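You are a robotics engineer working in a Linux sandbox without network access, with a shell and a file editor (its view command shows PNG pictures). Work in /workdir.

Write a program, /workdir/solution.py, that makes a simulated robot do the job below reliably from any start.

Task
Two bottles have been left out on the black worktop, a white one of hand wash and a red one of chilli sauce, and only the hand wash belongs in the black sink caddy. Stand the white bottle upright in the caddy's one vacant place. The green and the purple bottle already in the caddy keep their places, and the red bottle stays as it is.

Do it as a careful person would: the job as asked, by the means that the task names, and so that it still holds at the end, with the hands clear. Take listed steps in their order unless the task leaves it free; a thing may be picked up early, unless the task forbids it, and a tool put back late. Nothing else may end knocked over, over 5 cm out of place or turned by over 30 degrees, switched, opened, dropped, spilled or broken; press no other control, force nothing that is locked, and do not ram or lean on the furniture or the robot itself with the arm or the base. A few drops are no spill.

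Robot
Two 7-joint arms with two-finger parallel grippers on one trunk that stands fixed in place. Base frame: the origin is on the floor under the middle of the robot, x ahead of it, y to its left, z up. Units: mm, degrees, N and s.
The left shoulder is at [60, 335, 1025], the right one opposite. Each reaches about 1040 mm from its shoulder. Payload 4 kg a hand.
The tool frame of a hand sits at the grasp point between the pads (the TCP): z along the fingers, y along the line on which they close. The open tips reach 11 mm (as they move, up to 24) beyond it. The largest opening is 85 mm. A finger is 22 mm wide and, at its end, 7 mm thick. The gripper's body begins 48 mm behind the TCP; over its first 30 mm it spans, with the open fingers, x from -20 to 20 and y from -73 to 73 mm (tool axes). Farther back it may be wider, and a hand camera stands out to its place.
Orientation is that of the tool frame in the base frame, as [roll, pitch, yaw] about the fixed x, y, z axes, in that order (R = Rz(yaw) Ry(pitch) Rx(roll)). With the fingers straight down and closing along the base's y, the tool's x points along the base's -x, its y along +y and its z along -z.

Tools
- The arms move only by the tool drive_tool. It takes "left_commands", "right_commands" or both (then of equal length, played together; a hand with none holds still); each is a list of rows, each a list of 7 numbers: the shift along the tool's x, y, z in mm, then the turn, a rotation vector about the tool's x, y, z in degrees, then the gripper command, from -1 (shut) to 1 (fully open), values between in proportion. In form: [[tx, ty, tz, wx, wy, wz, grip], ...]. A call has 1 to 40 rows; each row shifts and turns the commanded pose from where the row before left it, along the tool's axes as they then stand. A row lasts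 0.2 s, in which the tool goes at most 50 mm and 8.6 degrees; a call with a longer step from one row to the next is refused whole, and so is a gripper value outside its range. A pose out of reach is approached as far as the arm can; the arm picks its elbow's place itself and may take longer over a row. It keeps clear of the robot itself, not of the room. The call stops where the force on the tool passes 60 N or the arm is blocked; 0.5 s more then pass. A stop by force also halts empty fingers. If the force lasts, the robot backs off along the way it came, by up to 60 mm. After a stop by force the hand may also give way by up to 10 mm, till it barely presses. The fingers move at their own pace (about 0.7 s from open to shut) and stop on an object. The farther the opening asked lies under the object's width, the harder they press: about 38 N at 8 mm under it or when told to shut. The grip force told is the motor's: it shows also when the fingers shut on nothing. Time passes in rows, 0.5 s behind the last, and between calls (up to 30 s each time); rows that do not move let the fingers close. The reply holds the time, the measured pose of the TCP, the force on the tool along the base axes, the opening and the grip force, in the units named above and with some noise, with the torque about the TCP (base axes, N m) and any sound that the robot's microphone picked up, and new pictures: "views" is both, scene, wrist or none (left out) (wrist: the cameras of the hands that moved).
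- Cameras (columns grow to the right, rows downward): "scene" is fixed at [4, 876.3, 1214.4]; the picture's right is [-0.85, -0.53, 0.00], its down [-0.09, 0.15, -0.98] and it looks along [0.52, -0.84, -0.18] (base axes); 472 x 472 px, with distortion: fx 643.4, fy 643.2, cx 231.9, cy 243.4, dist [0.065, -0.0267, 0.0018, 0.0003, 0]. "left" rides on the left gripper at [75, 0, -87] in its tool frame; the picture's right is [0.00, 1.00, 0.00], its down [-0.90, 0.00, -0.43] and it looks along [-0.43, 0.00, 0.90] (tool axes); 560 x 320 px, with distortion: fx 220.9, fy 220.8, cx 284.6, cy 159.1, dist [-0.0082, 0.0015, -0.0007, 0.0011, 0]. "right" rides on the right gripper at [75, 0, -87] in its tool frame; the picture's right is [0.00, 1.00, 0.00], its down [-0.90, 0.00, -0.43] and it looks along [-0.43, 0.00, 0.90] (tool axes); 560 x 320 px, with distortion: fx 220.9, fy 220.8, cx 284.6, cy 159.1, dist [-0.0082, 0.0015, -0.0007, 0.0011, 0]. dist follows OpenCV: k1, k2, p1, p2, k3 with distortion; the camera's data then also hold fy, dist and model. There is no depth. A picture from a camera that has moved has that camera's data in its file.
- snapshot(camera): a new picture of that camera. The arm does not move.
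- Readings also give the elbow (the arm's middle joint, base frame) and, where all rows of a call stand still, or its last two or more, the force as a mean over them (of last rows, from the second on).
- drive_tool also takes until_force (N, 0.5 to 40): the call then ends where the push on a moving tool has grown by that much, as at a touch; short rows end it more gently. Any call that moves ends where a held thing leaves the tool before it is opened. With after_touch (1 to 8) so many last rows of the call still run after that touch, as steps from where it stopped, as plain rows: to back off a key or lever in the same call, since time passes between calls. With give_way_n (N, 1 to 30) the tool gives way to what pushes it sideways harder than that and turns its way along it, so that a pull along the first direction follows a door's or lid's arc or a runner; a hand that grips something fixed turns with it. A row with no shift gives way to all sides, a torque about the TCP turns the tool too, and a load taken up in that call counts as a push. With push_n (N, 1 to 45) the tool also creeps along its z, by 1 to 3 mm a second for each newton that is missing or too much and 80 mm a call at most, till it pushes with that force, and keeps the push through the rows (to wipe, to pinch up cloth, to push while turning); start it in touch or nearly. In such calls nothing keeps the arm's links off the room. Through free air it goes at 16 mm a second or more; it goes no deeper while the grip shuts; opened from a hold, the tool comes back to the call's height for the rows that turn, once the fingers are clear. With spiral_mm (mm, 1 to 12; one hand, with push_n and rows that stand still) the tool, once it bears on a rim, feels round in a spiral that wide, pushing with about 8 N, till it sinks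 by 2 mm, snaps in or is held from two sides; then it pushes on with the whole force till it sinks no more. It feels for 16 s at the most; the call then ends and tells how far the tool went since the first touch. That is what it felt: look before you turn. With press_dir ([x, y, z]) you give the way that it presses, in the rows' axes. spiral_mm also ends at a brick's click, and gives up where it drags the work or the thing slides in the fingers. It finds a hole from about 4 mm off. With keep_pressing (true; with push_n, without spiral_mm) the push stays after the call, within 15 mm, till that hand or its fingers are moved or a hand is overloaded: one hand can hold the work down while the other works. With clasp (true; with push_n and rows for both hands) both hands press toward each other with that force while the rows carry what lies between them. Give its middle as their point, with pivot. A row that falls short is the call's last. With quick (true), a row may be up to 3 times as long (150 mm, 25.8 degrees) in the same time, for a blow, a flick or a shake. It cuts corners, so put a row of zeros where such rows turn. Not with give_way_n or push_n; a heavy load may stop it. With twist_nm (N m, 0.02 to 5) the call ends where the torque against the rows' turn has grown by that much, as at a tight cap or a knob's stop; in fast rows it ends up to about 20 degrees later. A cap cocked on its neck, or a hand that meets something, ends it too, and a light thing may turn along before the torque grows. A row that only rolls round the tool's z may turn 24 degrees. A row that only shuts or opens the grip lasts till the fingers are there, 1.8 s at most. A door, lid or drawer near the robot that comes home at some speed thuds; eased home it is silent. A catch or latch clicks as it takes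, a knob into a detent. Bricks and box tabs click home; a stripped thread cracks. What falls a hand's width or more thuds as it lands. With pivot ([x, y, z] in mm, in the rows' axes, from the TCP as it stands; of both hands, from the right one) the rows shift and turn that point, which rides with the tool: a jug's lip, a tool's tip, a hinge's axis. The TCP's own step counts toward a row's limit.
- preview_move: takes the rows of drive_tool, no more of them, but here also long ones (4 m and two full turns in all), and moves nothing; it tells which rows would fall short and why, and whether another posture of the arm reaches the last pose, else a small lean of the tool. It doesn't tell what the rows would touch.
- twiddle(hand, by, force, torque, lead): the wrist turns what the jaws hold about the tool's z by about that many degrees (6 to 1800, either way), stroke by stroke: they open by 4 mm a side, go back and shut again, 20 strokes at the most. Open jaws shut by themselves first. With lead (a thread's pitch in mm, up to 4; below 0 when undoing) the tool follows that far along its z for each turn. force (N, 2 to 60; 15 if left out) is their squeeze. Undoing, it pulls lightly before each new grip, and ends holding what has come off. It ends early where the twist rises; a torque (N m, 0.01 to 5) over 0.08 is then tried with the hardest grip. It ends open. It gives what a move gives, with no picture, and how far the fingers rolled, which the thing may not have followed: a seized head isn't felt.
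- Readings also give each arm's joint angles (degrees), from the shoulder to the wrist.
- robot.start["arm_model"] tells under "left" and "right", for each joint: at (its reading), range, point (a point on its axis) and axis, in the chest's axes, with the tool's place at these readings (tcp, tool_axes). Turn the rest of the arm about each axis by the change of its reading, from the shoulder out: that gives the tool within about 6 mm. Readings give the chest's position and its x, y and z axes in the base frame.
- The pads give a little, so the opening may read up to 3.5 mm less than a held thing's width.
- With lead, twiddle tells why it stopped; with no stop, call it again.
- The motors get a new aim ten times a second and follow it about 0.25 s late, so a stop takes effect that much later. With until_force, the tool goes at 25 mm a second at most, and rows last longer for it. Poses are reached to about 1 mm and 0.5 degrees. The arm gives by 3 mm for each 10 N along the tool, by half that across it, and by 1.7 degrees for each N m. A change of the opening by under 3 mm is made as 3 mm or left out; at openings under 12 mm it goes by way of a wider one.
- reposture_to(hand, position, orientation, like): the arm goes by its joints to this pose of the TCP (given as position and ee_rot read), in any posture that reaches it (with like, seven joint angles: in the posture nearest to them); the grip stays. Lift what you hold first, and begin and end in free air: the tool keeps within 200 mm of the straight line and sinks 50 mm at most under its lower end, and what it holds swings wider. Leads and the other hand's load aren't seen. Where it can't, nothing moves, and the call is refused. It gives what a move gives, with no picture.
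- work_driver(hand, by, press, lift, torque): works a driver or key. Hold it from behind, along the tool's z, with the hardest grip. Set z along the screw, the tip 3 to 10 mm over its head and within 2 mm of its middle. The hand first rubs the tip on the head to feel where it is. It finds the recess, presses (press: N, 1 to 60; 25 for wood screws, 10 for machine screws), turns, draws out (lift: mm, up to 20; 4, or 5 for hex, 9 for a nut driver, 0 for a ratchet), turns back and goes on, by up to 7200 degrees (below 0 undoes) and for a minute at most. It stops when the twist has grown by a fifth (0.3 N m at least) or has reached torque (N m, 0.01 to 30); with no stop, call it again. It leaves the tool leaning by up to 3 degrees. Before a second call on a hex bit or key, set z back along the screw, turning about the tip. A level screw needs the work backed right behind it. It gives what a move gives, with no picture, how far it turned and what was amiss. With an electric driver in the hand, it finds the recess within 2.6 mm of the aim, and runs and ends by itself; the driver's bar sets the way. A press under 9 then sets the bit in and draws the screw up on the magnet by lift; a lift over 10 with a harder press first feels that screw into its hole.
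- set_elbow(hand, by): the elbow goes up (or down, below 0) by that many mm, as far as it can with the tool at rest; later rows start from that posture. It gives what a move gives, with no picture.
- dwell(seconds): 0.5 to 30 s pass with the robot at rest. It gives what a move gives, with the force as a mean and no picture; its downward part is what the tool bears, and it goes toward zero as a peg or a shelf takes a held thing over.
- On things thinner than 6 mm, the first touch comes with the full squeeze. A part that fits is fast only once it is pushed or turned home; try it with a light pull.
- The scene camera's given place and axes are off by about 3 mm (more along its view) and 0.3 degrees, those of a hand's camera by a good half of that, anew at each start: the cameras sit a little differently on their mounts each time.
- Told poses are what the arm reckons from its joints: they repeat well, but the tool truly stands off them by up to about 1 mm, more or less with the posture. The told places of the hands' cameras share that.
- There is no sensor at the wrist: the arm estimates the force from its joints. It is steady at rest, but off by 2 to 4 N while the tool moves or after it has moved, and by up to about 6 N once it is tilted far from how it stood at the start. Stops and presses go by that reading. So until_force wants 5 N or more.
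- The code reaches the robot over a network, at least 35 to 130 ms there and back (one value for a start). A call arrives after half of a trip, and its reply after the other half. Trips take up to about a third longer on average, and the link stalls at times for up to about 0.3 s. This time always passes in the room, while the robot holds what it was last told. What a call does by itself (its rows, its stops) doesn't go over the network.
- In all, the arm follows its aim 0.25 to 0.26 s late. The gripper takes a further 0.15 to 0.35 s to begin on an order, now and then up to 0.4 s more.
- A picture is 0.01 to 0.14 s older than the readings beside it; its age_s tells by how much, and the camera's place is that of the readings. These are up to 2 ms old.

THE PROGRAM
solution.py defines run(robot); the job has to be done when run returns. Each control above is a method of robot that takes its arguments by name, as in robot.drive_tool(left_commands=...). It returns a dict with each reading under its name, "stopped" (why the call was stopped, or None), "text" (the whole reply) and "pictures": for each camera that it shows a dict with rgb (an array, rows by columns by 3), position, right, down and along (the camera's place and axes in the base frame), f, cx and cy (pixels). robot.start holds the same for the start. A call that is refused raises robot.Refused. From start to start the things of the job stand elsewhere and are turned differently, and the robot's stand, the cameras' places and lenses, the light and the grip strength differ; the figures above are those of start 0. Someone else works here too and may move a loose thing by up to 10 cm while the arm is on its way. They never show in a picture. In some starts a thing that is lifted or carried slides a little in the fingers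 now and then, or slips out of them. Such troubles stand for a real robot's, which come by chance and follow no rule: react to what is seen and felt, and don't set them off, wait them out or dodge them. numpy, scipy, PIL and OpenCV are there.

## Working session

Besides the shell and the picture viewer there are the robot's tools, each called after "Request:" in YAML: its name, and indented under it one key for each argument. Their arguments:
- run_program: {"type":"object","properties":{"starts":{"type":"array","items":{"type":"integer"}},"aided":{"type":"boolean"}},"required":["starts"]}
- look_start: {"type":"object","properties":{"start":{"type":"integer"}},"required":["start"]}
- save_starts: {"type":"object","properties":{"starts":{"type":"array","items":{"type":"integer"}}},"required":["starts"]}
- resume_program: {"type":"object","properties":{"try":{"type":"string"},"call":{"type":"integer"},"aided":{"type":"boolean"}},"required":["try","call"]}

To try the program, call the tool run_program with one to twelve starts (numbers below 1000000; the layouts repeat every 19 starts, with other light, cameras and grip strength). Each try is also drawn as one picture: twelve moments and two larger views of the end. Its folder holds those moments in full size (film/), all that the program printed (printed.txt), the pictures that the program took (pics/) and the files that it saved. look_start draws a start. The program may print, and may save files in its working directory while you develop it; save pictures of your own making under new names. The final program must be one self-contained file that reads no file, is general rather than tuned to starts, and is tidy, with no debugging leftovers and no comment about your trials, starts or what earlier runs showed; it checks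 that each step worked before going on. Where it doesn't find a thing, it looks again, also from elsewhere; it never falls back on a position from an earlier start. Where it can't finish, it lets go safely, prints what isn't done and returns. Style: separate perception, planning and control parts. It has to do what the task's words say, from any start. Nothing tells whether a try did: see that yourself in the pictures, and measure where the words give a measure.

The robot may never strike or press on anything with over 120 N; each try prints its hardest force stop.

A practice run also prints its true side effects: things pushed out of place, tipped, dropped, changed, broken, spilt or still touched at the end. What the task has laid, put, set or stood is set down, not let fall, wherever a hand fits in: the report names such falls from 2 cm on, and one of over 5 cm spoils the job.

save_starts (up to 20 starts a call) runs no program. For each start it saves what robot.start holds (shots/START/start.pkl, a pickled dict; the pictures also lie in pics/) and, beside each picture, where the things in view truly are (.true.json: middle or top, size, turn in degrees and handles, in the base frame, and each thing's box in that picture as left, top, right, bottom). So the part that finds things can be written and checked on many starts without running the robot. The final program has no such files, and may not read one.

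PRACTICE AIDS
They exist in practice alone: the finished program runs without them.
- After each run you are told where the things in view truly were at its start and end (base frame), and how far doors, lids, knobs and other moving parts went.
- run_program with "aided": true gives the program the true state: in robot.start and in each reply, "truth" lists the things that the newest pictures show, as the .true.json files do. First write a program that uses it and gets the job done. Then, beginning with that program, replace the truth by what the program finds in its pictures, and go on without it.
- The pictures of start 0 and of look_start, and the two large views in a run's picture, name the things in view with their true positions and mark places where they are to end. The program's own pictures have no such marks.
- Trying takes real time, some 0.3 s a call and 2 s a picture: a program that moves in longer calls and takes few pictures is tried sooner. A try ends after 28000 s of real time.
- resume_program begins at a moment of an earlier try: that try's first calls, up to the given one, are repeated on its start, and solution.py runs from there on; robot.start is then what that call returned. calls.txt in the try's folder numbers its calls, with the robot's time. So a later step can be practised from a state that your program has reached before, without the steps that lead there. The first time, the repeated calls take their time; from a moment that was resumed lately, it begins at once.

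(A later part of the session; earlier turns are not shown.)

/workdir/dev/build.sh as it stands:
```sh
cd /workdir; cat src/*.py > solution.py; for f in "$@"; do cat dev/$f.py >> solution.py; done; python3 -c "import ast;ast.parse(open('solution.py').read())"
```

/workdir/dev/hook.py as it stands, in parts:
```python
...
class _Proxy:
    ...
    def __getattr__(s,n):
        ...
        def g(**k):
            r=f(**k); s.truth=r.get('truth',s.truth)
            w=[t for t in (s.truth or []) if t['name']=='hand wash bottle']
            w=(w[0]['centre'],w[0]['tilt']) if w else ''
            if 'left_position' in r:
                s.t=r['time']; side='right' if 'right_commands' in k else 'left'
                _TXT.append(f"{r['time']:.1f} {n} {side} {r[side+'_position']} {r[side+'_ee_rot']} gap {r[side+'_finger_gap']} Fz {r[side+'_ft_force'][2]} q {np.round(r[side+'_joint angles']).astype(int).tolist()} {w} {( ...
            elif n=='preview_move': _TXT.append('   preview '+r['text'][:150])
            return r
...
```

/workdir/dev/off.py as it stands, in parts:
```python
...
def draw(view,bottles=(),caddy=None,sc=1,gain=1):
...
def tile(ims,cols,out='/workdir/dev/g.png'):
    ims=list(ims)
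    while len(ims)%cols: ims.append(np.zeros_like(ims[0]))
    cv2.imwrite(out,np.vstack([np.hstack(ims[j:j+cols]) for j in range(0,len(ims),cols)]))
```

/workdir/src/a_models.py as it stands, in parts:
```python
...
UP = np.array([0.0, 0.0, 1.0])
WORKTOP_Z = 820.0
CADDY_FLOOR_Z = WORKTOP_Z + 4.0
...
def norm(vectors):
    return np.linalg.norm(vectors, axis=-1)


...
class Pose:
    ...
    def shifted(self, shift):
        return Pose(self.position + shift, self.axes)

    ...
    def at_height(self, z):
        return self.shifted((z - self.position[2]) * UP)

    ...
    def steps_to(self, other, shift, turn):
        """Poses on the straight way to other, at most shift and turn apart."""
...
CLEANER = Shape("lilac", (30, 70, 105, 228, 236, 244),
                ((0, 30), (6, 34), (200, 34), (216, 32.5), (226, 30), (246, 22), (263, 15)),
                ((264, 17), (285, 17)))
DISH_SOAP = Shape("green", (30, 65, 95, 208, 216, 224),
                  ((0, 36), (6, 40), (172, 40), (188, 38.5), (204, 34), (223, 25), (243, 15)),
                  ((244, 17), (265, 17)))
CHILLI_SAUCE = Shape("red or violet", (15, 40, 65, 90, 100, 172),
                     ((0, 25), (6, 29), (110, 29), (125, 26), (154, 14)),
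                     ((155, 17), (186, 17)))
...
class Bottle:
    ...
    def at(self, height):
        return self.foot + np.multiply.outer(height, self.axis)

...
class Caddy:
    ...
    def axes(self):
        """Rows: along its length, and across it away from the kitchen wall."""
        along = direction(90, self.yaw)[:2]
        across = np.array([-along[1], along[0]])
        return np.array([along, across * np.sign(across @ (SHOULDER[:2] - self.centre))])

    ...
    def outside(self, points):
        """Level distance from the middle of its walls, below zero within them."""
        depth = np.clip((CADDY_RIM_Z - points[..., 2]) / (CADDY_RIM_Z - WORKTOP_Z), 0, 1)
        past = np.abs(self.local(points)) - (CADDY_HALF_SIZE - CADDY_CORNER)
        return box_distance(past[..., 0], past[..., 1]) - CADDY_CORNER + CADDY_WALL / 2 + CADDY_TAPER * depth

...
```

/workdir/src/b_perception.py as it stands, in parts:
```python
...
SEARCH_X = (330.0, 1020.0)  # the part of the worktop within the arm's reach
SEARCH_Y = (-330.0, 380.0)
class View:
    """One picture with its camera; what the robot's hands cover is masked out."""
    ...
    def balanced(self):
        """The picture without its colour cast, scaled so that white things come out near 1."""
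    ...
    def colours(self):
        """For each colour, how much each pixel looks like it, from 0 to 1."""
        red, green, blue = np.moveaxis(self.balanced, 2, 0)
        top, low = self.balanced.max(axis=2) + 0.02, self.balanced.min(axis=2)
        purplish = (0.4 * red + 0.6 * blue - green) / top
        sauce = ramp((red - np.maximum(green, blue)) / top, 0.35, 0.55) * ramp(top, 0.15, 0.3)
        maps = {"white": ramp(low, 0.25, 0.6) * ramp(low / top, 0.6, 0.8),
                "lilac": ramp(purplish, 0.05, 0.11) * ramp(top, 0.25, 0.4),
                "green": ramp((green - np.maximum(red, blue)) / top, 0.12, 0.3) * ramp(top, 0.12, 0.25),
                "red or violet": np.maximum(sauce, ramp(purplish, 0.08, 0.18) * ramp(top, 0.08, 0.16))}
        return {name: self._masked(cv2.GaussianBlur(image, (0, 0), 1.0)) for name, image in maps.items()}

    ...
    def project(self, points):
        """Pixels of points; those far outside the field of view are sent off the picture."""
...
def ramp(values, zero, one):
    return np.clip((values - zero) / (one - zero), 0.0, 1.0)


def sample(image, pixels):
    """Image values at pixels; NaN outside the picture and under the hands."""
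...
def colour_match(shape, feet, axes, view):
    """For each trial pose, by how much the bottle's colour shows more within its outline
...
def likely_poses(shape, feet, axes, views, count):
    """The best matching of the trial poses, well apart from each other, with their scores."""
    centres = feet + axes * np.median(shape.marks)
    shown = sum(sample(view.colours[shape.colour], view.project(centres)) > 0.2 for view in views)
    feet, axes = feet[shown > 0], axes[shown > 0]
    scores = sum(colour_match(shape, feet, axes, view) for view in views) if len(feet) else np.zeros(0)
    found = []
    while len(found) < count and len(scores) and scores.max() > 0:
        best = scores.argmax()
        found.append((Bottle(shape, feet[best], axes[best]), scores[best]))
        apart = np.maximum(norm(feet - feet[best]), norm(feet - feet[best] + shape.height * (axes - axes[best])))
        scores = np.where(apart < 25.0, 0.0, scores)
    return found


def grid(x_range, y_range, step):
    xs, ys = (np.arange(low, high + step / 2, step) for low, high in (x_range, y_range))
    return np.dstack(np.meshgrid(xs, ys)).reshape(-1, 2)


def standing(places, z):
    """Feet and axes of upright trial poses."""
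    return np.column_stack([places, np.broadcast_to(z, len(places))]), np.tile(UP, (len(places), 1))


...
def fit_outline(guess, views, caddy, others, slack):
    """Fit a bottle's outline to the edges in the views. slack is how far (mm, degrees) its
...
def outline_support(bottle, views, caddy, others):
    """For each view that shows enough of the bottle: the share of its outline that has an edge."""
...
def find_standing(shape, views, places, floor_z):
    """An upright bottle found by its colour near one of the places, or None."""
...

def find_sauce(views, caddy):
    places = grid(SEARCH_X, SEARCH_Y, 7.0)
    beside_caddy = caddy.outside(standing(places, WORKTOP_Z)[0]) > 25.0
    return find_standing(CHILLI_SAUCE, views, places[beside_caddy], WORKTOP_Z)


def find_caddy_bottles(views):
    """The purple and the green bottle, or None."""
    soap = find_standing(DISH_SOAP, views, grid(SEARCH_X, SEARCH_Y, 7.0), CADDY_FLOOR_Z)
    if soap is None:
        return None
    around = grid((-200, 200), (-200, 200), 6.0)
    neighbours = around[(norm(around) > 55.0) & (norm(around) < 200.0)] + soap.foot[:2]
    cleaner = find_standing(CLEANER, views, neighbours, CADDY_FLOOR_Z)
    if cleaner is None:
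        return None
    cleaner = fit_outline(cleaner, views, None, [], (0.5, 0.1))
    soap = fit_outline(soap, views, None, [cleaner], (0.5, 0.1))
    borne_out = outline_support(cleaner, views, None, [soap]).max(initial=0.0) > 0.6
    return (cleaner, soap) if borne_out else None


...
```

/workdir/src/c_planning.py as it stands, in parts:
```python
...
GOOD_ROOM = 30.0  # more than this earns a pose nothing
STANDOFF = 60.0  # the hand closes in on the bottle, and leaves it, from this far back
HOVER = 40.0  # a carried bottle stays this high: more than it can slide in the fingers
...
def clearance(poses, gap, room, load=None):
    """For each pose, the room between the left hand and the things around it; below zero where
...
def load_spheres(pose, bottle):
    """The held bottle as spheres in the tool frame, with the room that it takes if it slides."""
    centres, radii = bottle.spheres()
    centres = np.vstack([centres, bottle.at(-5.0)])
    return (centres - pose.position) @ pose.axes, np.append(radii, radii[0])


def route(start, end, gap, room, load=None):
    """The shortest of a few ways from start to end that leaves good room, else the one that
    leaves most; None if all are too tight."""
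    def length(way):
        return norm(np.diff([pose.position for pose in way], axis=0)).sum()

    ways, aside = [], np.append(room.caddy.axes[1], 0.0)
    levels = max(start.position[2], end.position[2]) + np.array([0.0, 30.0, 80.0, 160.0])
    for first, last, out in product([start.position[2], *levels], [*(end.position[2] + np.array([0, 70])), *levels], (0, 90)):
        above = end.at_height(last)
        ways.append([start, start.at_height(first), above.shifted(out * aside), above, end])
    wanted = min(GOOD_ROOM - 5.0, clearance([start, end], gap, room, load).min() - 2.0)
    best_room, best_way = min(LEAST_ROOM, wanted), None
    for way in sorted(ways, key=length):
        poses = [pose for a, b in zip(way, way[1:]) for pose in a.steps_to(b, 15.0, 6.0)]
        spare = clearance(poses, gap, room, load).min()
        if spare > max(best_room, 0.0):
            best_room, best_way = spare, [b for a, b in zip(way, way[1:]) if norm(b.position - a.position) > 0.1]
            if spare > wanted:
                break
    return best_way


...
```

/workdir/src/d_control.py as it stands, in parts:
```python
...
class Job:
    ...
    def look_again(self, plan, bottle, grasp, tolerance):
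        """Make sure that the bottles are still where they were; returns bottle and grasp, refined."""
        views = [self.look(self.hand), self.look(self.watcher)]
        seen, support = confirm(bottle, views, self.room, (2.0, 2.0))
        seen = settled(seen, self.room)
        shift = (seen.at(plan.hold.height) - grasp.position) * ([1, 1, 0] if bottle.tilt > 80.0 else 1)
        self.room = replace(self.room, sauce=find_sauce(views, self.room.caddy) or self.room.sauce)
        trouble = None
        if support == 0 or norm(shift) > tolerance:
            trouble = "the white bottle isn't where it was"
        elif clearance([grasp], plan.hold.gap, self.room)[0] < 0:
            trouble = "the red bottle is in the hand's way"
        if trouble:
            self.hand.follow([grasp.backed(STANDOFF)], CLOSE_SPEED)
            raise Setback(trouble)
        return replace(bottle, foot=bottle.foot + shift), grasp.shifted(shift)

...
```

Request:
run_program:
  starts: [18,14,11,9]
  aided: true

```text
start 18: the program ran to its end; ended at 102 s after 65 calls; force stops 0; side effects: none; picture: runs/009_start18/film.png
truly, at the start (base frame, mm): hand wash bottle middle [662.0, 64.0, 905.0], turned -162.0 degrees; kitchen cleaner bottle middle [728.0, -165.0, 966.0], turned -160.0 degrees
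truly, at the end (base frame, mm): hand wash bottle middle [676.0, 67.0, 905.0], turned -147.0 degrees; chilli sauce bottle cap middle [629.0, 220.0, 1000.0], turned to -0.0 degrees (shut 0.0, open 150.0); chilli sauce bottle middle [630.0, 219.0, 907.0], turned -90.0 degrees; dish soap bottle pump middle [807.0, -144.0, 1124.0], slid to -0.0 (shut 0.0, open 16.0); kitchen cleaner bottle middle [728.0, -165.0, 966.0], turned -160.0 degrees; dish soap bottle middle [814.0, -165.0, 956.0], turned -160.0 degrees; sink caddy middle [731.0, -175.0, 882.0], turned -90.0 degrees
truly, parts that move: chilli sauce bottle cap turns from 0 (shut) to 150 (open) degrees: -0 at the start, -0 to -0 on the way, -0 at the end; dish soap bottle pump slides from 0 (shut) to 16 (open) mm: -0 at the start, -0 to -0 on the way, -0 at the end

start 14: the program ran to its end; ended at 107 s after 56 calls; force stops 0; side effects: none; picture: runs/009_start14/film.png
truly, at the start (base frame, mm): hand wash bottle middle [587.0, 81.0, 905.0], turned -4.0 degrees; chilli sauce bottle cap middle [443.0, 220.0, 1000.0], turned to -0.0 degrees (shut 0.0, open 150.0); chilli sauce bottle middle [444.0, 219.0, 907.0], turned -90.0 degrees; kitchen cleaner bottle middle [728.0, -165.0, 966.0], turned -160.0 degrees; sink caddy middle [731.0, -175.0, 882.0], turned -90.0 degrees; dish soap bottle pump middle [807.0, -144.0, 1124.0], slid to -0.0 (shut 0.0, open 16.0); dish soap bottle middle [814.0, -165.0, 956.0], turned -160.0 degrees
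truly, at the end (base frame, mm): hand wash bottle middle [682.0, 24.0, 846.0], turned 57.0 degrees; chilli sauce bottle cap middle [443.0, 220.0, 1000.0], turned to -0.0 degrees (shut 0.0, open 150.0); chilli sauce bottle middle [444.0, 219.0, 907.0], turned -90.0 degrees; dish soap bottle pump middle [807.0, -144.0, 1124.0], slid to -0.0 (shut 0.0, open 16.0); kitchen cleaner bottle middle [728.0, -165.0, 966.0], turned -160.0 degrees; dish soap bottle middle [814.0, -165.0, 956.0], turned -160.0 degrees; sink caddy middle [731.0, -175.0, 882.0], turned -90.0 degrees
truly, parts that move: chilli sauce bottle cap turns from 0 (shut) to 150 (open) degrees: -0 at the start, -0 to -0 on the way, -0 at the end; dish soap bottle pump slides from 0 (shut) to 16 (open) mm: -0 at the start, -0 to -0 on the way, -0 at the end

start 11: the program ran to its end; ended at 158 s after 109 calls; force stops 0; side effects: none; picture: runs/009_start11/film.png
truly, at the start (base frame, mm): hand wash bottle middle [528.0, 71.0, 905.0], turned 140.0 degrees; chilli sauce bottle cap middle [486.0, 170.0, 1000.0], turned to -0.0 degrees (shut 0.0, open 150.0); chilli sauce bottle middle [487.0, 169.0, 907.0], turned -90.0 degrees; kitchen cleaner bottle middle [778.0, -215.0, 966.0], turned -160.0 degrees; sink caddy middle [781.0, -225.0, 882.0], turned -90.0 degrees; dish soap bottle pump middle [857.0, -194.0, 1124.0], slid to -0.0 (shut 0.0, open 16.0); dish soap bottle middle [864.0, -215.0, 956.0], turned -160.0 degrees
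truly, at the end (base frame, mm): hand wash bottle middle [525.0, 68.0, 905.0], turned 132.0 degrees; sink caddy top [781.0, -225.0, 824.0], turned -90.0 degrees; chilli sauce bottle cap middle [486.0, 170.0, 1000.0], turned to -0.0 degrees (shut 0.0, open 150.0); chilli sauce bottle middle [487.0, 169.0, 907.0], turned -90.0 degrees; kitchen cleaner bottle middle [778.0, -215.0, 966.0], turned -160.0 degrees
truly, parts that move: chilli sauce bottle cap turns from 0 (shut) to 150 (open) degrees: -0 at the start, -0 to -0 on the way, -0 at the end; dish soap bottle pump slides from 0 (shut) to 16 (open) mm: -0 at the start, -0 to -0 on the way, -0 at the end

start 9: the program ran to its end; ended at 42 s after 27 calls; force stops 0; side effects: none; picture: runs/009_start9/film.png
truly, at the start (base frame, mm): hand wash bottle middle [683.0, 40.0, 905.0], turned 171.0 degrees; sink caddy top [731.0, -175.0, 824.0], turned -90.0 degrees; chilli sauce bottle cap middle [594.0, 220.0, 1000.0], turned to -0.0 degrees (shut 0.0, open 150.0); chilli sauce bottle middle [595.0, 219.0, 907.0], turned -90.0 degrees; kitchen cleaner bottle middle [728.0, -165.0, 966.0], turned -160.0 degrees; dish soap bottle pump middle [807.0, -144.0, 1124.0], slid to -0.0 (shut 0.0, open 16.0); sink caddy middle [731.0, -175.0, 882.0], turned -90.0 degrees
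truly, at the end (base frame, mm): hand wash bottle middle [791.0, 4.0, 845.0], turned 51.0 degrees; chilli sauce bottle cap middle [594.0, 220.0, 1000.0], turned to -0.0 degrees (shut 0.0, open 150.0); dish soap bottle pump middle [807.0, -144.0, 1124.0], slid to -0.0 (shut 0.0, open 16.0); chilli sauce bottle middle [595.0, 219.0, 907.0], turned -90.0 degrees; kitchen cleaner bottle middle [728.0, -165.0, 966.0], turned -160.0 degrees; dish soap bottle middle [814.0, -165.0, 956.0], turned -160.0 degrees; sink caddy middle [731.0, -175.0, 882.0], turned -90.0 degrees
truly, parts that move: chilli sauce bottle cap turns from 0 (shut) to 150 (open) degrees: -0 at the start, -0 to -0 on the way, -0 at the end; dish soap bottle pump slides from 0 (shut) to 16 (open) mm: -0 at the start, -0 to -0 on the way, -0 at the end; sink tap lever turns from 0 (shut) to 50 (open) degrees: 0 at the start, 0 to 0 on the way, 0 at the end
```

```bash
cd /workdir && tail runs/009_*/slip.txt
```

```text
==> runs/009_start11/slip.txt <==
H 151 gap 32.9 F 35.6: 1/33 1/33 1/33 0/33 0/33 1/33 0/33 1/33 0/33 0/33 1/33 0/33 6/33 6/33
H 118 gap 45.9 F 35.7: 2/44 2/44 2/44 2/44 2/44 2/44 6/42 10/38t3 18/34t4 18/34t4 18/34t4 18/34t4 19/34t4 18/34t4
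H 151 gap 32.9 F 36.0: -0/33 -0/33 -0/33 -0/33 0/33 5/33 11/33 10/33 10/33 15/33 15/33 15/33 21/33 24/33
H 118 gap 45.9 F 35.5: -0/46 -1/46 0/46 0/46 -0/46 -0/46 0/46 0/46 0/46 -0/46 -0/46 -0/46 6/42 5/42

==> runs/009_start14/slip.txt <==
H 151 gap 32.3 F 32.7: -0/32 -0/32 0/32 4/33 4/33 5/33 5/33 5/33 4/33 5/33 5/33 4/33 5/33 5/33
H 118 gap 46.0 F 32.5: 5/43 5/43 5/43 5/43 4/43 5/43 5/43 4/43 217/30t89 138/0t90 OUT
lost

==> runs/009_start18/slip.txt <==
H 151 gap 32.9 F 32.7: 95/0 OUT
H 118 gap 46.8 F 34.2: 0/47 0/47 0/47 -0/47 -0/47 -0/47 0/47 -0/47 0/47 1/47 1/47 0/47 0/47 0/47
H 151 gap 32.9 F 33.2: 75/0 OUT
H 118 gap 46.1 F 33.8: 95/28 79/0 OUT

==> runs/009_start9/slip.txt <==
H 151 gap 33.1 F 26.2: 0/33 -0/33 -0/33 80/25t16 139/0t104 OUT
lost
```

```bash
cd /workdir && cat > dev/t2.py <<'E'
exec(open('dev/off.py').read())
for run,red in (('008_start18',(630,219)),('008_start0',(600,158)),('008_start1',(550,7))):
    L=pickle.load(open(f'runs/{run}/log.pkl','rb'))
    V=[View(e['pic'],e['hands']) for e in L]
    for i in (0,1,2,3,4,5,6,7):
        f,a=standing(np.array([red],float),820.)
        b=likely_poses(CHILLI_SAUCE,*standing(grid(SEARCH_X,SEARCH_Y,7.),820.),[V[i]],1)
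        print(run,i,L[i]['side'],colour_match(CHILLI_SAUCE,f,a,V[i]).round(2),[(x.foot[:2],round(s,2)) for x,s in b])
    if run=='008_start18':
        B=Bottle(CHILLI_SAUCE,np.array([*red,820.]),UP)
        tile([draw(V[i],[B]) for i in range(8)],2)
E
python3 dev/t2.py
```

```text
008_start18 0 left [0.8] [(array([624., 216.]), np.float32(0.8))]
008_start18 1 left [0.08] [(array([ 715., -148.]), np.float32(0.63))]
008_start18 2 left [0.] [(array([ 701., -162.]), np.float32(0.67))]
008_start18 3 right [0.73] [(array([610., 195.]), np.float32(0.81))]
008_start18 4 left [0.09] [(array([ 729., -169.]), np.float32(0.38))]
008_start18 5 right [0.57] [(array([610., 195.]), np.float32(0.71))]
008_start18 6 left [0.] [(array([ 729., -204.]), np.float32(0.36))]
008_start18 7 right [0.54] [(array([610., 195.]), np.float32(0.67))]
008_start0 0 left [0.87] [(array([596., 160.]), np.float32(0.9))]
008_start0 1 left [0.89] [(array([596., 153.]), np.float32(0.88))]
008_start0 2 left [0.] [(array([ 799., -155.]), np.float32(0.69))]
008_start0 3 right [0.73] [(array([582., 146.]), np.float32(0.79))]
008_start0 4 left [0.] [(array([ 827., -169.]), np.float32(0.4))]
008_start0 5 right [0.7] [(array([582., 146.]), np.float32(0.78))]
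008_start0 6 left [0.] [(array([ 827., -176.]), np.float32(0.27))]
008_start0 7 right [0.71] [(array([582., 146.]), np.float32(0.8))]
008_start1 0 left [0.72] [(array([554.,  13.]), np.float32(0.88))]
008_start1 1 left [0.83] [(array([554.,   6.]), np.float32(0.94))]
008_start1 2 left [0.86] [(array([554.,   6.]), np.float32(0.97))]
008_start1 3 left [0.] [(array([ 757., -211.]), np.float32(0.61))]
008_start1 4 right [0.87] [(array([554.,   6.]), np.float32(0.88))]
008_start1 5 left [0.31] [(array([456., -43.]), np.float32(0.68))]
008_start1 6 right [0.91] [(array([554.,   6.]), np.float32(0.91))]
008_start1 7 left [0.03] [(array([ 778., -225.]), np.float32(0.4))]
```

View /workdir/dev/g.png

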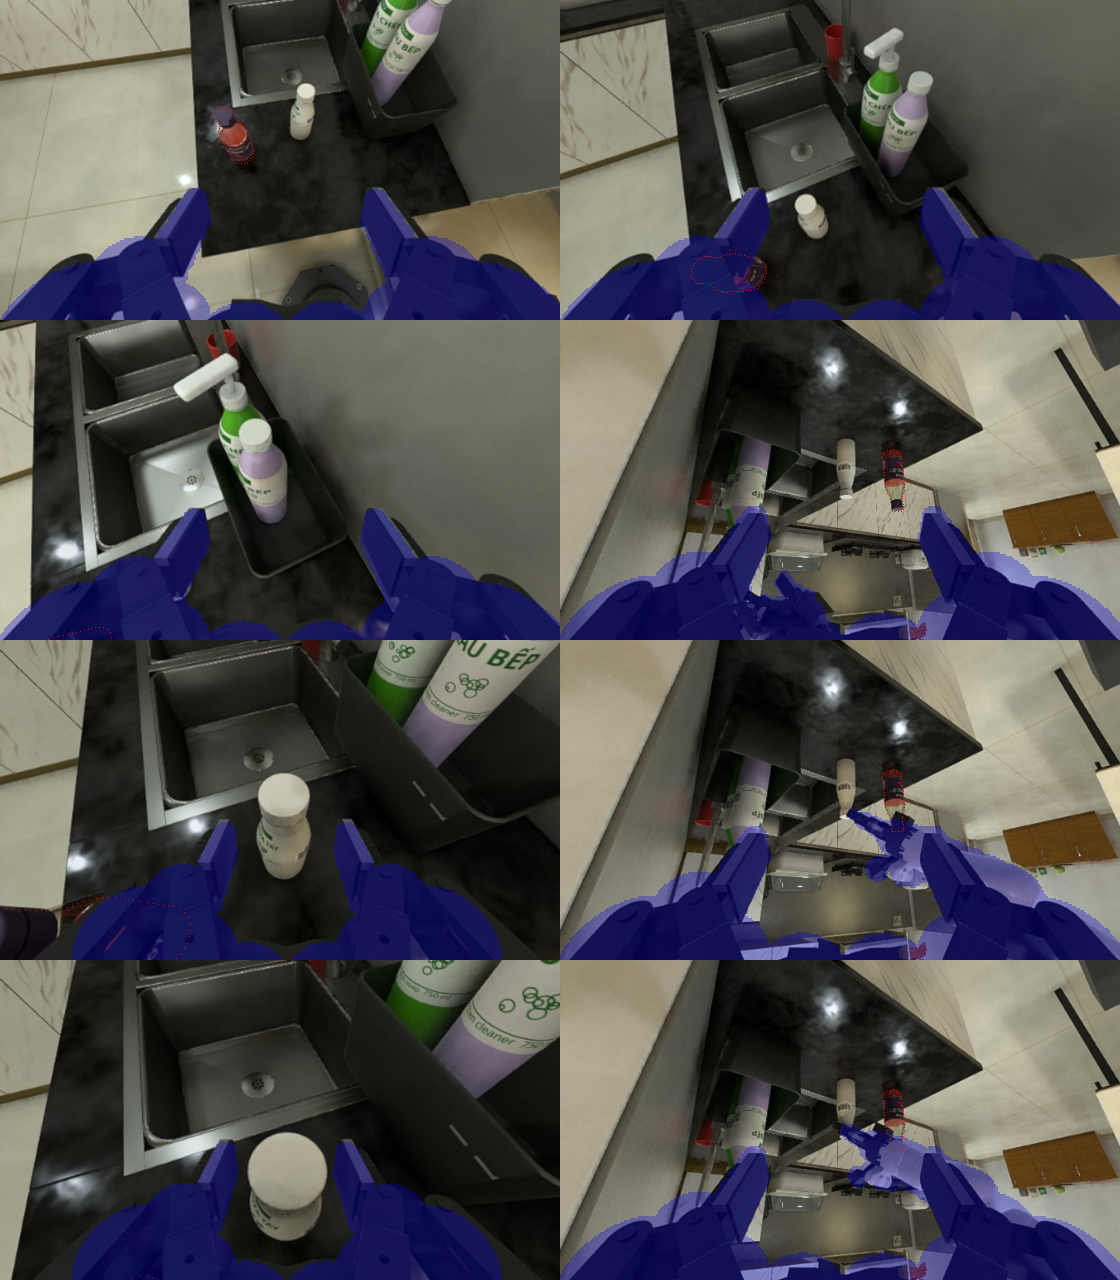

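```bash
cd /workdir && python3 - <<'E'
s=open('src/b_perception.py').read()
old=s[s.index("def find_sauce"):s.index("def find_caddy_bottles")]
new='''def find_sauce(views, caddy, known=None):
    """The red bottle, or None; a known one is kept unless the views show it clearly elsewhere."""
    places = grid(SEARCH_X, SEARCH_Y, 7.0)
    beside_caddy = caddy.outside(standing(places, WORKTOP_Z)[0]) > 25.0
    found = find_standing(CHILLI_SAUCE, views, places[beside_caddy], WORKTOP_Z)
    if found is None or known is None:
        return found or known
    scores = sum(colour_match(CHILLI_SAUCE, *standing(np.array([found.foot, known.foot])[:, :2], WORKTOP_Z), view)
                 for view in views)
    return found if scores[0] > scores[1] + 0.35 else known


'''
s=s.replace(old,new); open('src/b_perception.py','w').write(s)
s=open('src/d_control.py').read()
s=s.replace("sauce=find_sauce(views, self.room.caddy) or self.room.sauce)","sauce=find_sauce(views, self.room.caddy, self.room.sauce))")
open('src/d_control.py','w').write(s)
s=open('dev/hook.py').read()
s=s.replace("""q {np.round(r[side+'_joint angles']).astype(int).tolist()} {w}""","""q {np.round(r[side+'_joint angles']).astype(int).tolist()} el {np.round(r[side+'_elbow']).astype(int).tolist()} {w}""")
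open('dev/hook.py','w').write(s)
E
cut -c1-330 runs/008_start1/trace.txt | head -48
```

```text
3.0 drive_tool right [309.8, -190.2, 1169.9] [-179.7, 40.2, -144.8] gap 85.1 Fz 0.1 q [-74, 43, -156, 117, 47, 76, 131] ([670.0, -16.0, 905.0], 0) 
4.8 drive_tool left [439.8, 131.1, 1220.2] [-180.0, 0.0, -180.0] gap 85.1 Fz -1.5 q [10, 21, -32, 51, 12, 110, 144] ([670.0, -16.0, 905.0], 0) 
5.7 drive_tool left [440.0, 130.7, 1219.9] [-180.0, -0.1, -180.0] gap 85.1 Fz -1.3 q [10, 21, -32, 51, 12, 110, 144] ([670.0, -16.0, 905.0], 0) 
15.5 reposture_to left [420.1, 149.9, 1230.1] [-179.9, -44.9, -10.0] gap 85.1 Fz -1.5 q [28, -15, -10, 102, 22, 55, -36] ([670.0, -16.0, 905.0], 0) 
16.3 drive_tool left [420.1, 149.8, 1230.1] [-179.9, -44.9, -10.0] gap 85.1 Fz -1.5 q [28, -15, -10, 102, 22, 55, -36] ([670.0, -16.0, 905.0], 0) 
   look 0 left
18.4 drive_tool left [559.9, 39.6, 1230.6] [-179.9, -55.2, -25.1] gap 85.1 Fz -2.3 q [29, 2, -5, 95, 16, 29, -19] ([670.0, -16.0, 905.0], 0) 
   look 1 left
   find_caddy_bottles [0.2s] -> None
20.0 drive_tool left [499.3, -48.6, 1230.3] [-180.0, -40.0, -24.9] gap 85.1 Fz -1.1 q [40, 11, -11, 73, 21, 60, -30] ([670.0, -16.0, 905.0], 0) 
   look 2 left
   find_caddy_bottles [0.2s] -> (B(mid [782.2, -214.4, 966.4] tilt 0.0 az -171), B(mid [867.9, -213.9, 956.5] tilt 0.0 az 126))
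22.1 drive_tool left [651.3, -191.2, 1189.7] [180.0, -50.0, -25.2] gap 85.1 Fz -2.8 q [45, 37, -7, 48, 29, 50, -33] ([670.0, -16.0, 905.0], 0) 
   look 3 left
   find_caddy_bottles [0.2s] -> (B(mid [782.7, -215.2, 966.4] tilt 0.0 az -130), B(mid [868.4, -214.7, 956.4] tilt 0.0 az -159))
   find_caddy [0.5s] -> C([784.6, -223.7] 0.4)
   look 4 right
   find_sauce [0.1s] -> B(mid [554.0, 8.0, 913.0] tilt 0.0 az 0)
   find_hand_wash [0.6s] -> B(mid [674.6, -16.4, 903.0] tilt 0.1 az 100)
   vacant_place [0.0s] -> B(mid [706.6, -219.9, 909.0] tilt 0.0 az 0)
   preview every row is in reach
   choose_plan [0.0s] -> Plan(h 151.0 goal B(mid [706.6, -219.9, 909.0] tilt 0.0 az 0) grasp P([675.0, -16.0, 971.0] z [0.14, -0.81, -0.57] x [0.1, -0.56, 0.82]) place P([707.0, -220.0, 975.0] z [0.81, -0.14, -0.57] x [0.56, -0.1, 0.82]) carry [[675.0, -16.0, 1011.0], [675.0, -16.0, 1166.0], [707.0, -220.0, 1136.0]])
26.5 drive_tool left [666.2, 31.6, 1005.3] [179.8, -55.2, -79.8] gap 58.3 Fz 0.2 q [-25, 64, -74, 74, 15, 44, 59] ([670.0, -16.0, 905.0], 0) 
   look 5 left
   look 6 right
   find_sauce [0.0s] -> B(mid [552.0, 6.0, 913.0] tilt 0.0 az 0)
   look_again [0.2s] -> (B(mid [670.2, -17.9, 905.0] tilt 0.0 az 0), P([670.0, -18.0, 971.0] z [0.14, -0.81, -0.57] x [0.1, -0.56, 0.82]))
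28.4 drive_tool left [670.7, -17.5, 970.6] [-179.7, -55.0, -80.2] gap 58.3 Fz -0.5 q [-19, 66, -70, 73, 16, 38, 58] ([670.0, -16.0, 905.0], 0) 
   look 7 left
   look 8 right
   find_sauce [0.0s] -> B(mid [550.0, 2.0, 913.0] tilt 0.0 az 0)
   look_again [0.2s] -> (B(mid [670.2, -18.5, 905.0] tilt 0.0 az 0), P([670.0, -19.0, 971.0] z [0.14, -0.81, -0.57] x [0.1, -0.56, 0.82]))
30.4 drive_tool left [669.9, -17.7, 971.4] [-179.5, -55.0, -80.4] gap 32.8 Fz -0.3 q [-19, 66, -70, 74, 16, 38, 58] ([670.0, -16.0, 905.0], 0) 
35.3 drive_tool left [706.9, -220.1, 1135.5] [-179.6, -54.7, -10.2] gap 32.8 Fz -4.2 q [53, 52, 4, 32, 37, 56, -51] ([705.0, -221.0, 1070.0], 0) 
   look 9 left
   look 10 right
   find_held [0.3s] -> B(mid [707.9, -220.4, 1069.9] tilt 0.4 az 164)
37.9 drive_tool left [704.6, -219.9, 1009.3] [-179.1, -55.1, -10.8] gap 32.8 Fz -4.2 q [57, 54, 12, 52, 43, 39, -69] ([703.0, -220.0, 944.0], 0) 
40.9 drive_tool left [704.6, -219.5, 974.2] [-179.1, -55.0, -10.7] gap 32.8 Fz -2.6 q [58, 56, 14, 55, 44, 35, -73] ([703.0, -220.0, 909.0], 0) stopped in row 12 (left hand): the force on the tool changed by as muc
42.4 drive_tool left [704.7, -219.5, 974.3] [-179.1, -55.0, -10.7] gap 58.1 Fz -1.5 q [58, 56, 14, 55, 44, 35, -73] ([703.0, -220.0, 909.0], 0) 
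43.8 drive_tool left [656.3, -210.9, 1007.9] [-179.1, -55.0, -10.8] gap 58.1 Fz -2.0 q [63, 49, 16, 64, 45, 35, -76] ([703.0, -220.0, 909.0], 0) 
   preview every row is in reach
47.1 drive_tool left [419.4, 150.6, 1228.8] [179.7, -45.2, -9.7] gap 58.1 Fz -2.9 q [64, -16, 13, 103, 36, 61, -50] ([703.0, -220.0, 909.0], 0) 
48.4 drive_tool left [419.5, 150.4, 1228.9] [179.8, -45.2, -9.6] gap 84.7 Fz -2.8 q [64, -16, 13, 103, 36, 61, -50] ([703.0, -220.0, 909.0], 0) 
49.3 drive_tool left [419.6, 149.6, 1230.1] [-179.9, -44.9, -10.3] gap 84.7 Fz -2.9 q [64, -16, 13, 102, 36, 61, -49] ([703.0, -220.0, 909.0], 0) 
   look 11 left
51.2 drive_tool left [561.2, 41.0, 1231.0] [179.8, -54.9, -24.7] gap 84.7 Fz -2.9 q [63, 1, 30, 95, 12, 29, -16] ([703.0, -220.0, 909.0], 0) 
   look 12 left
```

```bash
cd /workdir && python3 - <<'E'
s=open('src/c_planning.py').read()
old=s[s.index("    ways, aside = [], np.append(room.caddy.axes[1], 0.0)"):s.index("    best_room, best_way")]
new='''    levels = max(start.position[2], end.position[2]) + np.array([0.0, 60.0, 160.0])
    outward = 90.0 * np.append(room.caddy.axes[1], 0.0)
    firsts = [start] + [via.at_height(z) for via in [start, *start.steps_to(end, 45.0, 360.0)[:3]] for z in levels]
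    lasts = [end, end.shifted(70.0 * UP)] + [end.at_height(z) for z in levels]
    ways = [[start, first, last.shifted(out * outward), last, end] for first, last, out in product(firsts, lasts, (0, 1))]
    wanted = min(WAY_ROOM, clearance([start, end], gap, room, load).min() - 2.0)
'''
s=s.replace(old,new)
s=s.replace('''STANDOFF = 60.0''','''WAY_ROOM = 20.0  # kept on the way, where the ends allow it
STANDOFF = 60.0''')
s=s.replace("centres = np.vstack([centres, bottle.at(-5.0)])","centres = np.vstack([centres, bottle.at(8.0)])")
open('src/c_planning.py','w').write(s)
E
cat > dev/t2.py <<'E'
exec(open('dev/off.py').read())
L=pickle.load(open('runs/008_start1/log.pkl','rb'))
V=[View(e['pic'],e['hands']) for e in L]
views=V[:2]
print(likely_poses(DISH_SOAP,*standing(grid(SEARCH_X,SEARCH_Y,7.),824.),views,3))
soap=find_standing(DISH_SOAP, views, grid(SEARCH_X, SEARCH_Y, 7.0), CADDY_FLOOR_Z)
B=[Bottle(DISH_SOAP,np.array([864,-215,824.]),UP),Bottle(CLEANER,np.array([778,-215,824.]),UP)]
print([colour_match(b.shape,b.foot[None],b.axis[None],v) for b in B for v in V[:4]])
ims=[draw(v,B) for v in V[:2]]+[np.dstack([np.nan_to_num(v.colours['green'])*255]*3).astype('u1') for v in V[:2]]
tile(ims,2)
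E
python3 dev/t2.py
```

```text
[(Bottle(shape=Shape(colour='green', marks=(30, 65, 95, 208, 216, 224), body=((0, 36), (6, 40), (172, 40), (188, 38.5), (204, 34), (223, 25), (243, 15)), cap=((244, 17), (265, 17))), foot=array([ 890., -218.,  824.]), axis=array([0., 0., 1.])), np.float32(0.6864299)), (Bottle(shape=Shape(colour='green', marks=(30, 65, 95, 208, 216, 224), body=((0, 36), (6, 40), (172, 40), (188, 38.5), (204, 34), (223, 25), (243, 15)), cap=((244, 17), (265, 17))), foot=array([ 820., -162.,  824.]), axis=array([0., 0., 1.])), np.float32(0.2757557)), (Bottle(shape=Shape(colour='green', marks=(30, 65, 95, 208, 216, 224), body=((0, 36), (6, 40), (172, 40), (188, 38.5), (204, 34), (223, 25), (243, 15)), cap=((244, 17), (265, 17))), foot=array([ 911., -232.,  824.]), axis=array([0., 0., 1.])), np.float32(0.24597347))]
[array([0.1459915], dtype=float32), array([0.6695819], dtype=float32), array([0.15922508], dtype=float32), array([0.49227887], dtype=float32), array([0.44847676], dtype=float32), array([0.8442763], dtype=float32), array([0.7668136], dtype=float32), array([0.6205972], dtype=float32)]
```

View /workdir/dev/g.png

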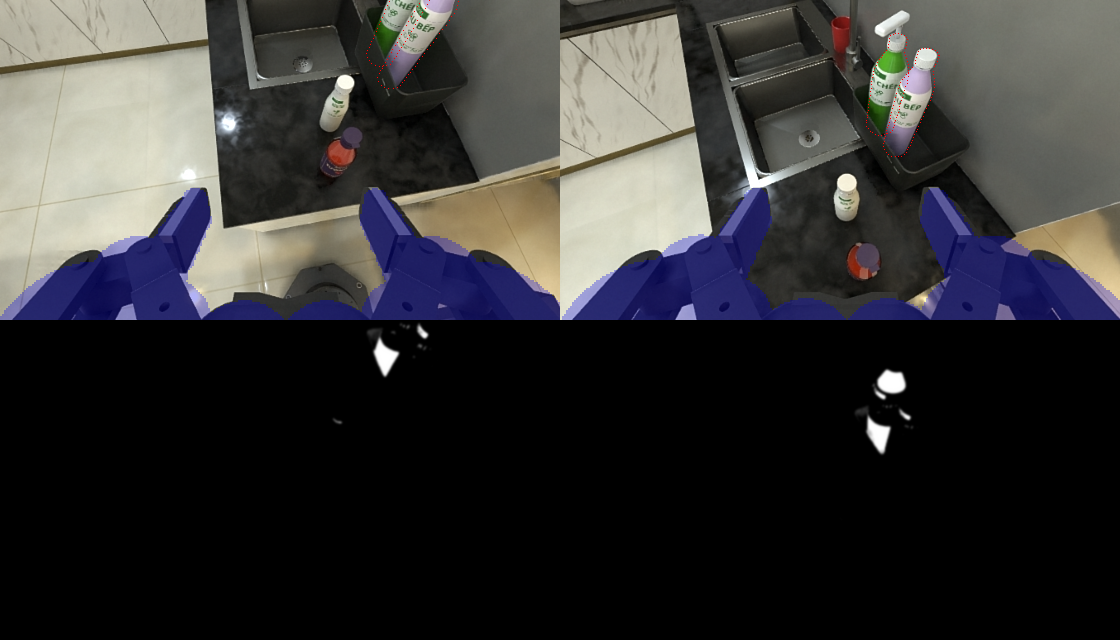

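```bash
cd /workdir && cat > dev/t2.py <<'E'
exec(open('dev/off.py').read())
L=pickle.load(open('runs/008_start1/log.pkl','rb'))
V=[View(e['pic'],e['hands']) for e in L]
views=V[:2]
soap=find_standing(DISH_SOAP, views, grid(SEARCH_X, SEARCH_Y, 7.0), CADDY_FLOOR_Z)
around = grid((-200, 200), (-200, 200), 6.0)
neighbours = around[(norm(around) > 55.0) & (norm(around) < 200.0)] + soap.foot[:2]
cleaner = find_standing(CLEANER, views, neighbours, CADDY_FLOOR_Z)
print(soap.foot,cleaner.foot)
c2=fit_outline(cleaner, views, None, [], (0.5, 0.1))
s2=fit_outline(soap, views, None, [c2], (0.5, 0.1))
print(c2.foot,s2.foot,outline_support(c2, views, None, [s2]),outline_support(s2, views, None, [c2]))
ims=[draw(v,[c2,s2],sc=3)[:700,900:1500] for v in V[:2]]
tile(ims,2)
E
python3 dev/t2.py
```

```text
[ 884. -214.  824.] [ 980. -146.  824.]
[ 981.16218554 -147.79438853  824.00220759] [ 880.82787843 -221.62499058  824.00107798] [0.16       0.22222222] [0.23076923 0.38461538]
```

View /workdir/dev/g.png

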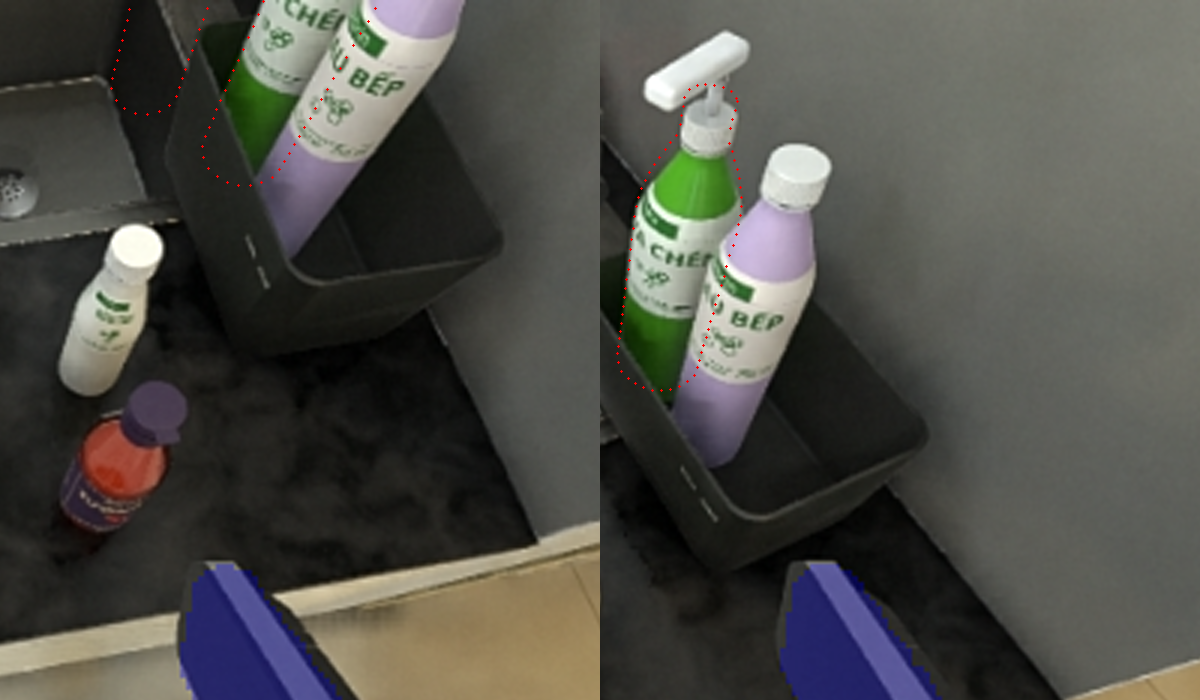

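```bash
cd /workdir && cat >> dev/t2.py <<'E'
print([(b.foot,s) for b,s in likely_poses(CLEANER,*standing(neighbours,824.),views,3)])
for v in V[:4]:
    smooth=cv2.GaussianBlur(v.rgb,(0,0),0.7); print((smooth/v.balanced)[100,100])
ims=[(np.clip(v.balanced[...,::-1],0,1)*255).astype('u1') for v in V[:2]]+[np.dstack([np.nan_to_num(v.colours['lilac'])*255]*3).astype('u1') for v in V[:2]]
tile(ims,2)
E
python3 dev/t2.py
```

```text
[ 884. -214.  824.] [ 980. -146.  824.]
[ 981.16218554 -147.79438853  824.00220759] [ 880.82787843 -221.62499058  824.00107798] [0.16       0.22222222] [0.23076923 0.38461538]
[(array([ 978., -144.,  824.]), np.float32(0.46028277)), (array([1002., -156.,  824.]), np.float32(0.44807652)), (array([ 804., -240.,  824.]), np.float32(0.4348549))]
[209.46315 208.72018 190.00938]
[213.84827 215.07204 198.2942 ]
[197.55031 198.55061 182.62201]
[238.49213 241.63628 223.64217]
```

View /workdir/dev/g.png

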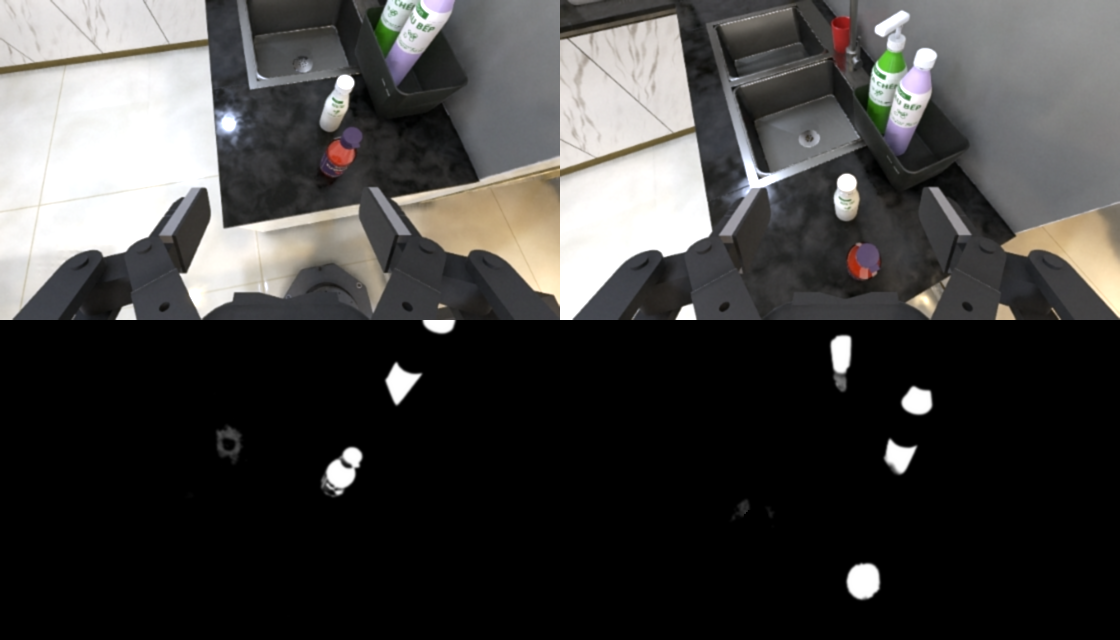

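```bash
cd /workdir && python3 - <<'E'
s=open('src/b_perception.py').read()
s=s.replace('''"lilac": ramp(purplish, 0.05, 0.11) * ramp(top, 0.25, 0.4),''','''"lilac": ramp(np.minimum(purplish, (blue - green) / top), 0.05, 0.11) * ramp(top, 0.25, 0.4),''')
s=s.replace('''    centres = feet + axes * np.median(shape.marks)
    shown = sum(sample(view.colours[shape.colour], view.project(centres)) > 0.2 for view in views)
''','''    shown = sum(sample(view.colours[shape.colour], view.project(feet + axes * height)) > 0.2
                for view in views for height in (shape.marks[2], shape.marks[-2]))
''')
open('src/b_perception.py','w').write(s)
E
python3 dev/t2.py; sh dev/build.sh hook
```

```text
[ 872. -209.  824.] [ 766. -201.  824.]
[ 780.24432755 -211.82292246  824.0085518 ] [ 865.98120801 -212.15173713  823.99984891] [0.74509804 0.85      ] [0.3        0.62962963]
[(array([ 768., -205.,  824.]), np.float32(1.5216241)), (array([ 786., -223.,  824.]), np.float32(1.1297432)), (array([ 750., -187.,  824.]), np.float32(1.0332043))]
[209.46315 208.72018 190.00938]
[213.84827 215.07204 198.2942 ]
[197.55031 198.55061 182.62201]
[238.49213 241.63628 223.64217]
```

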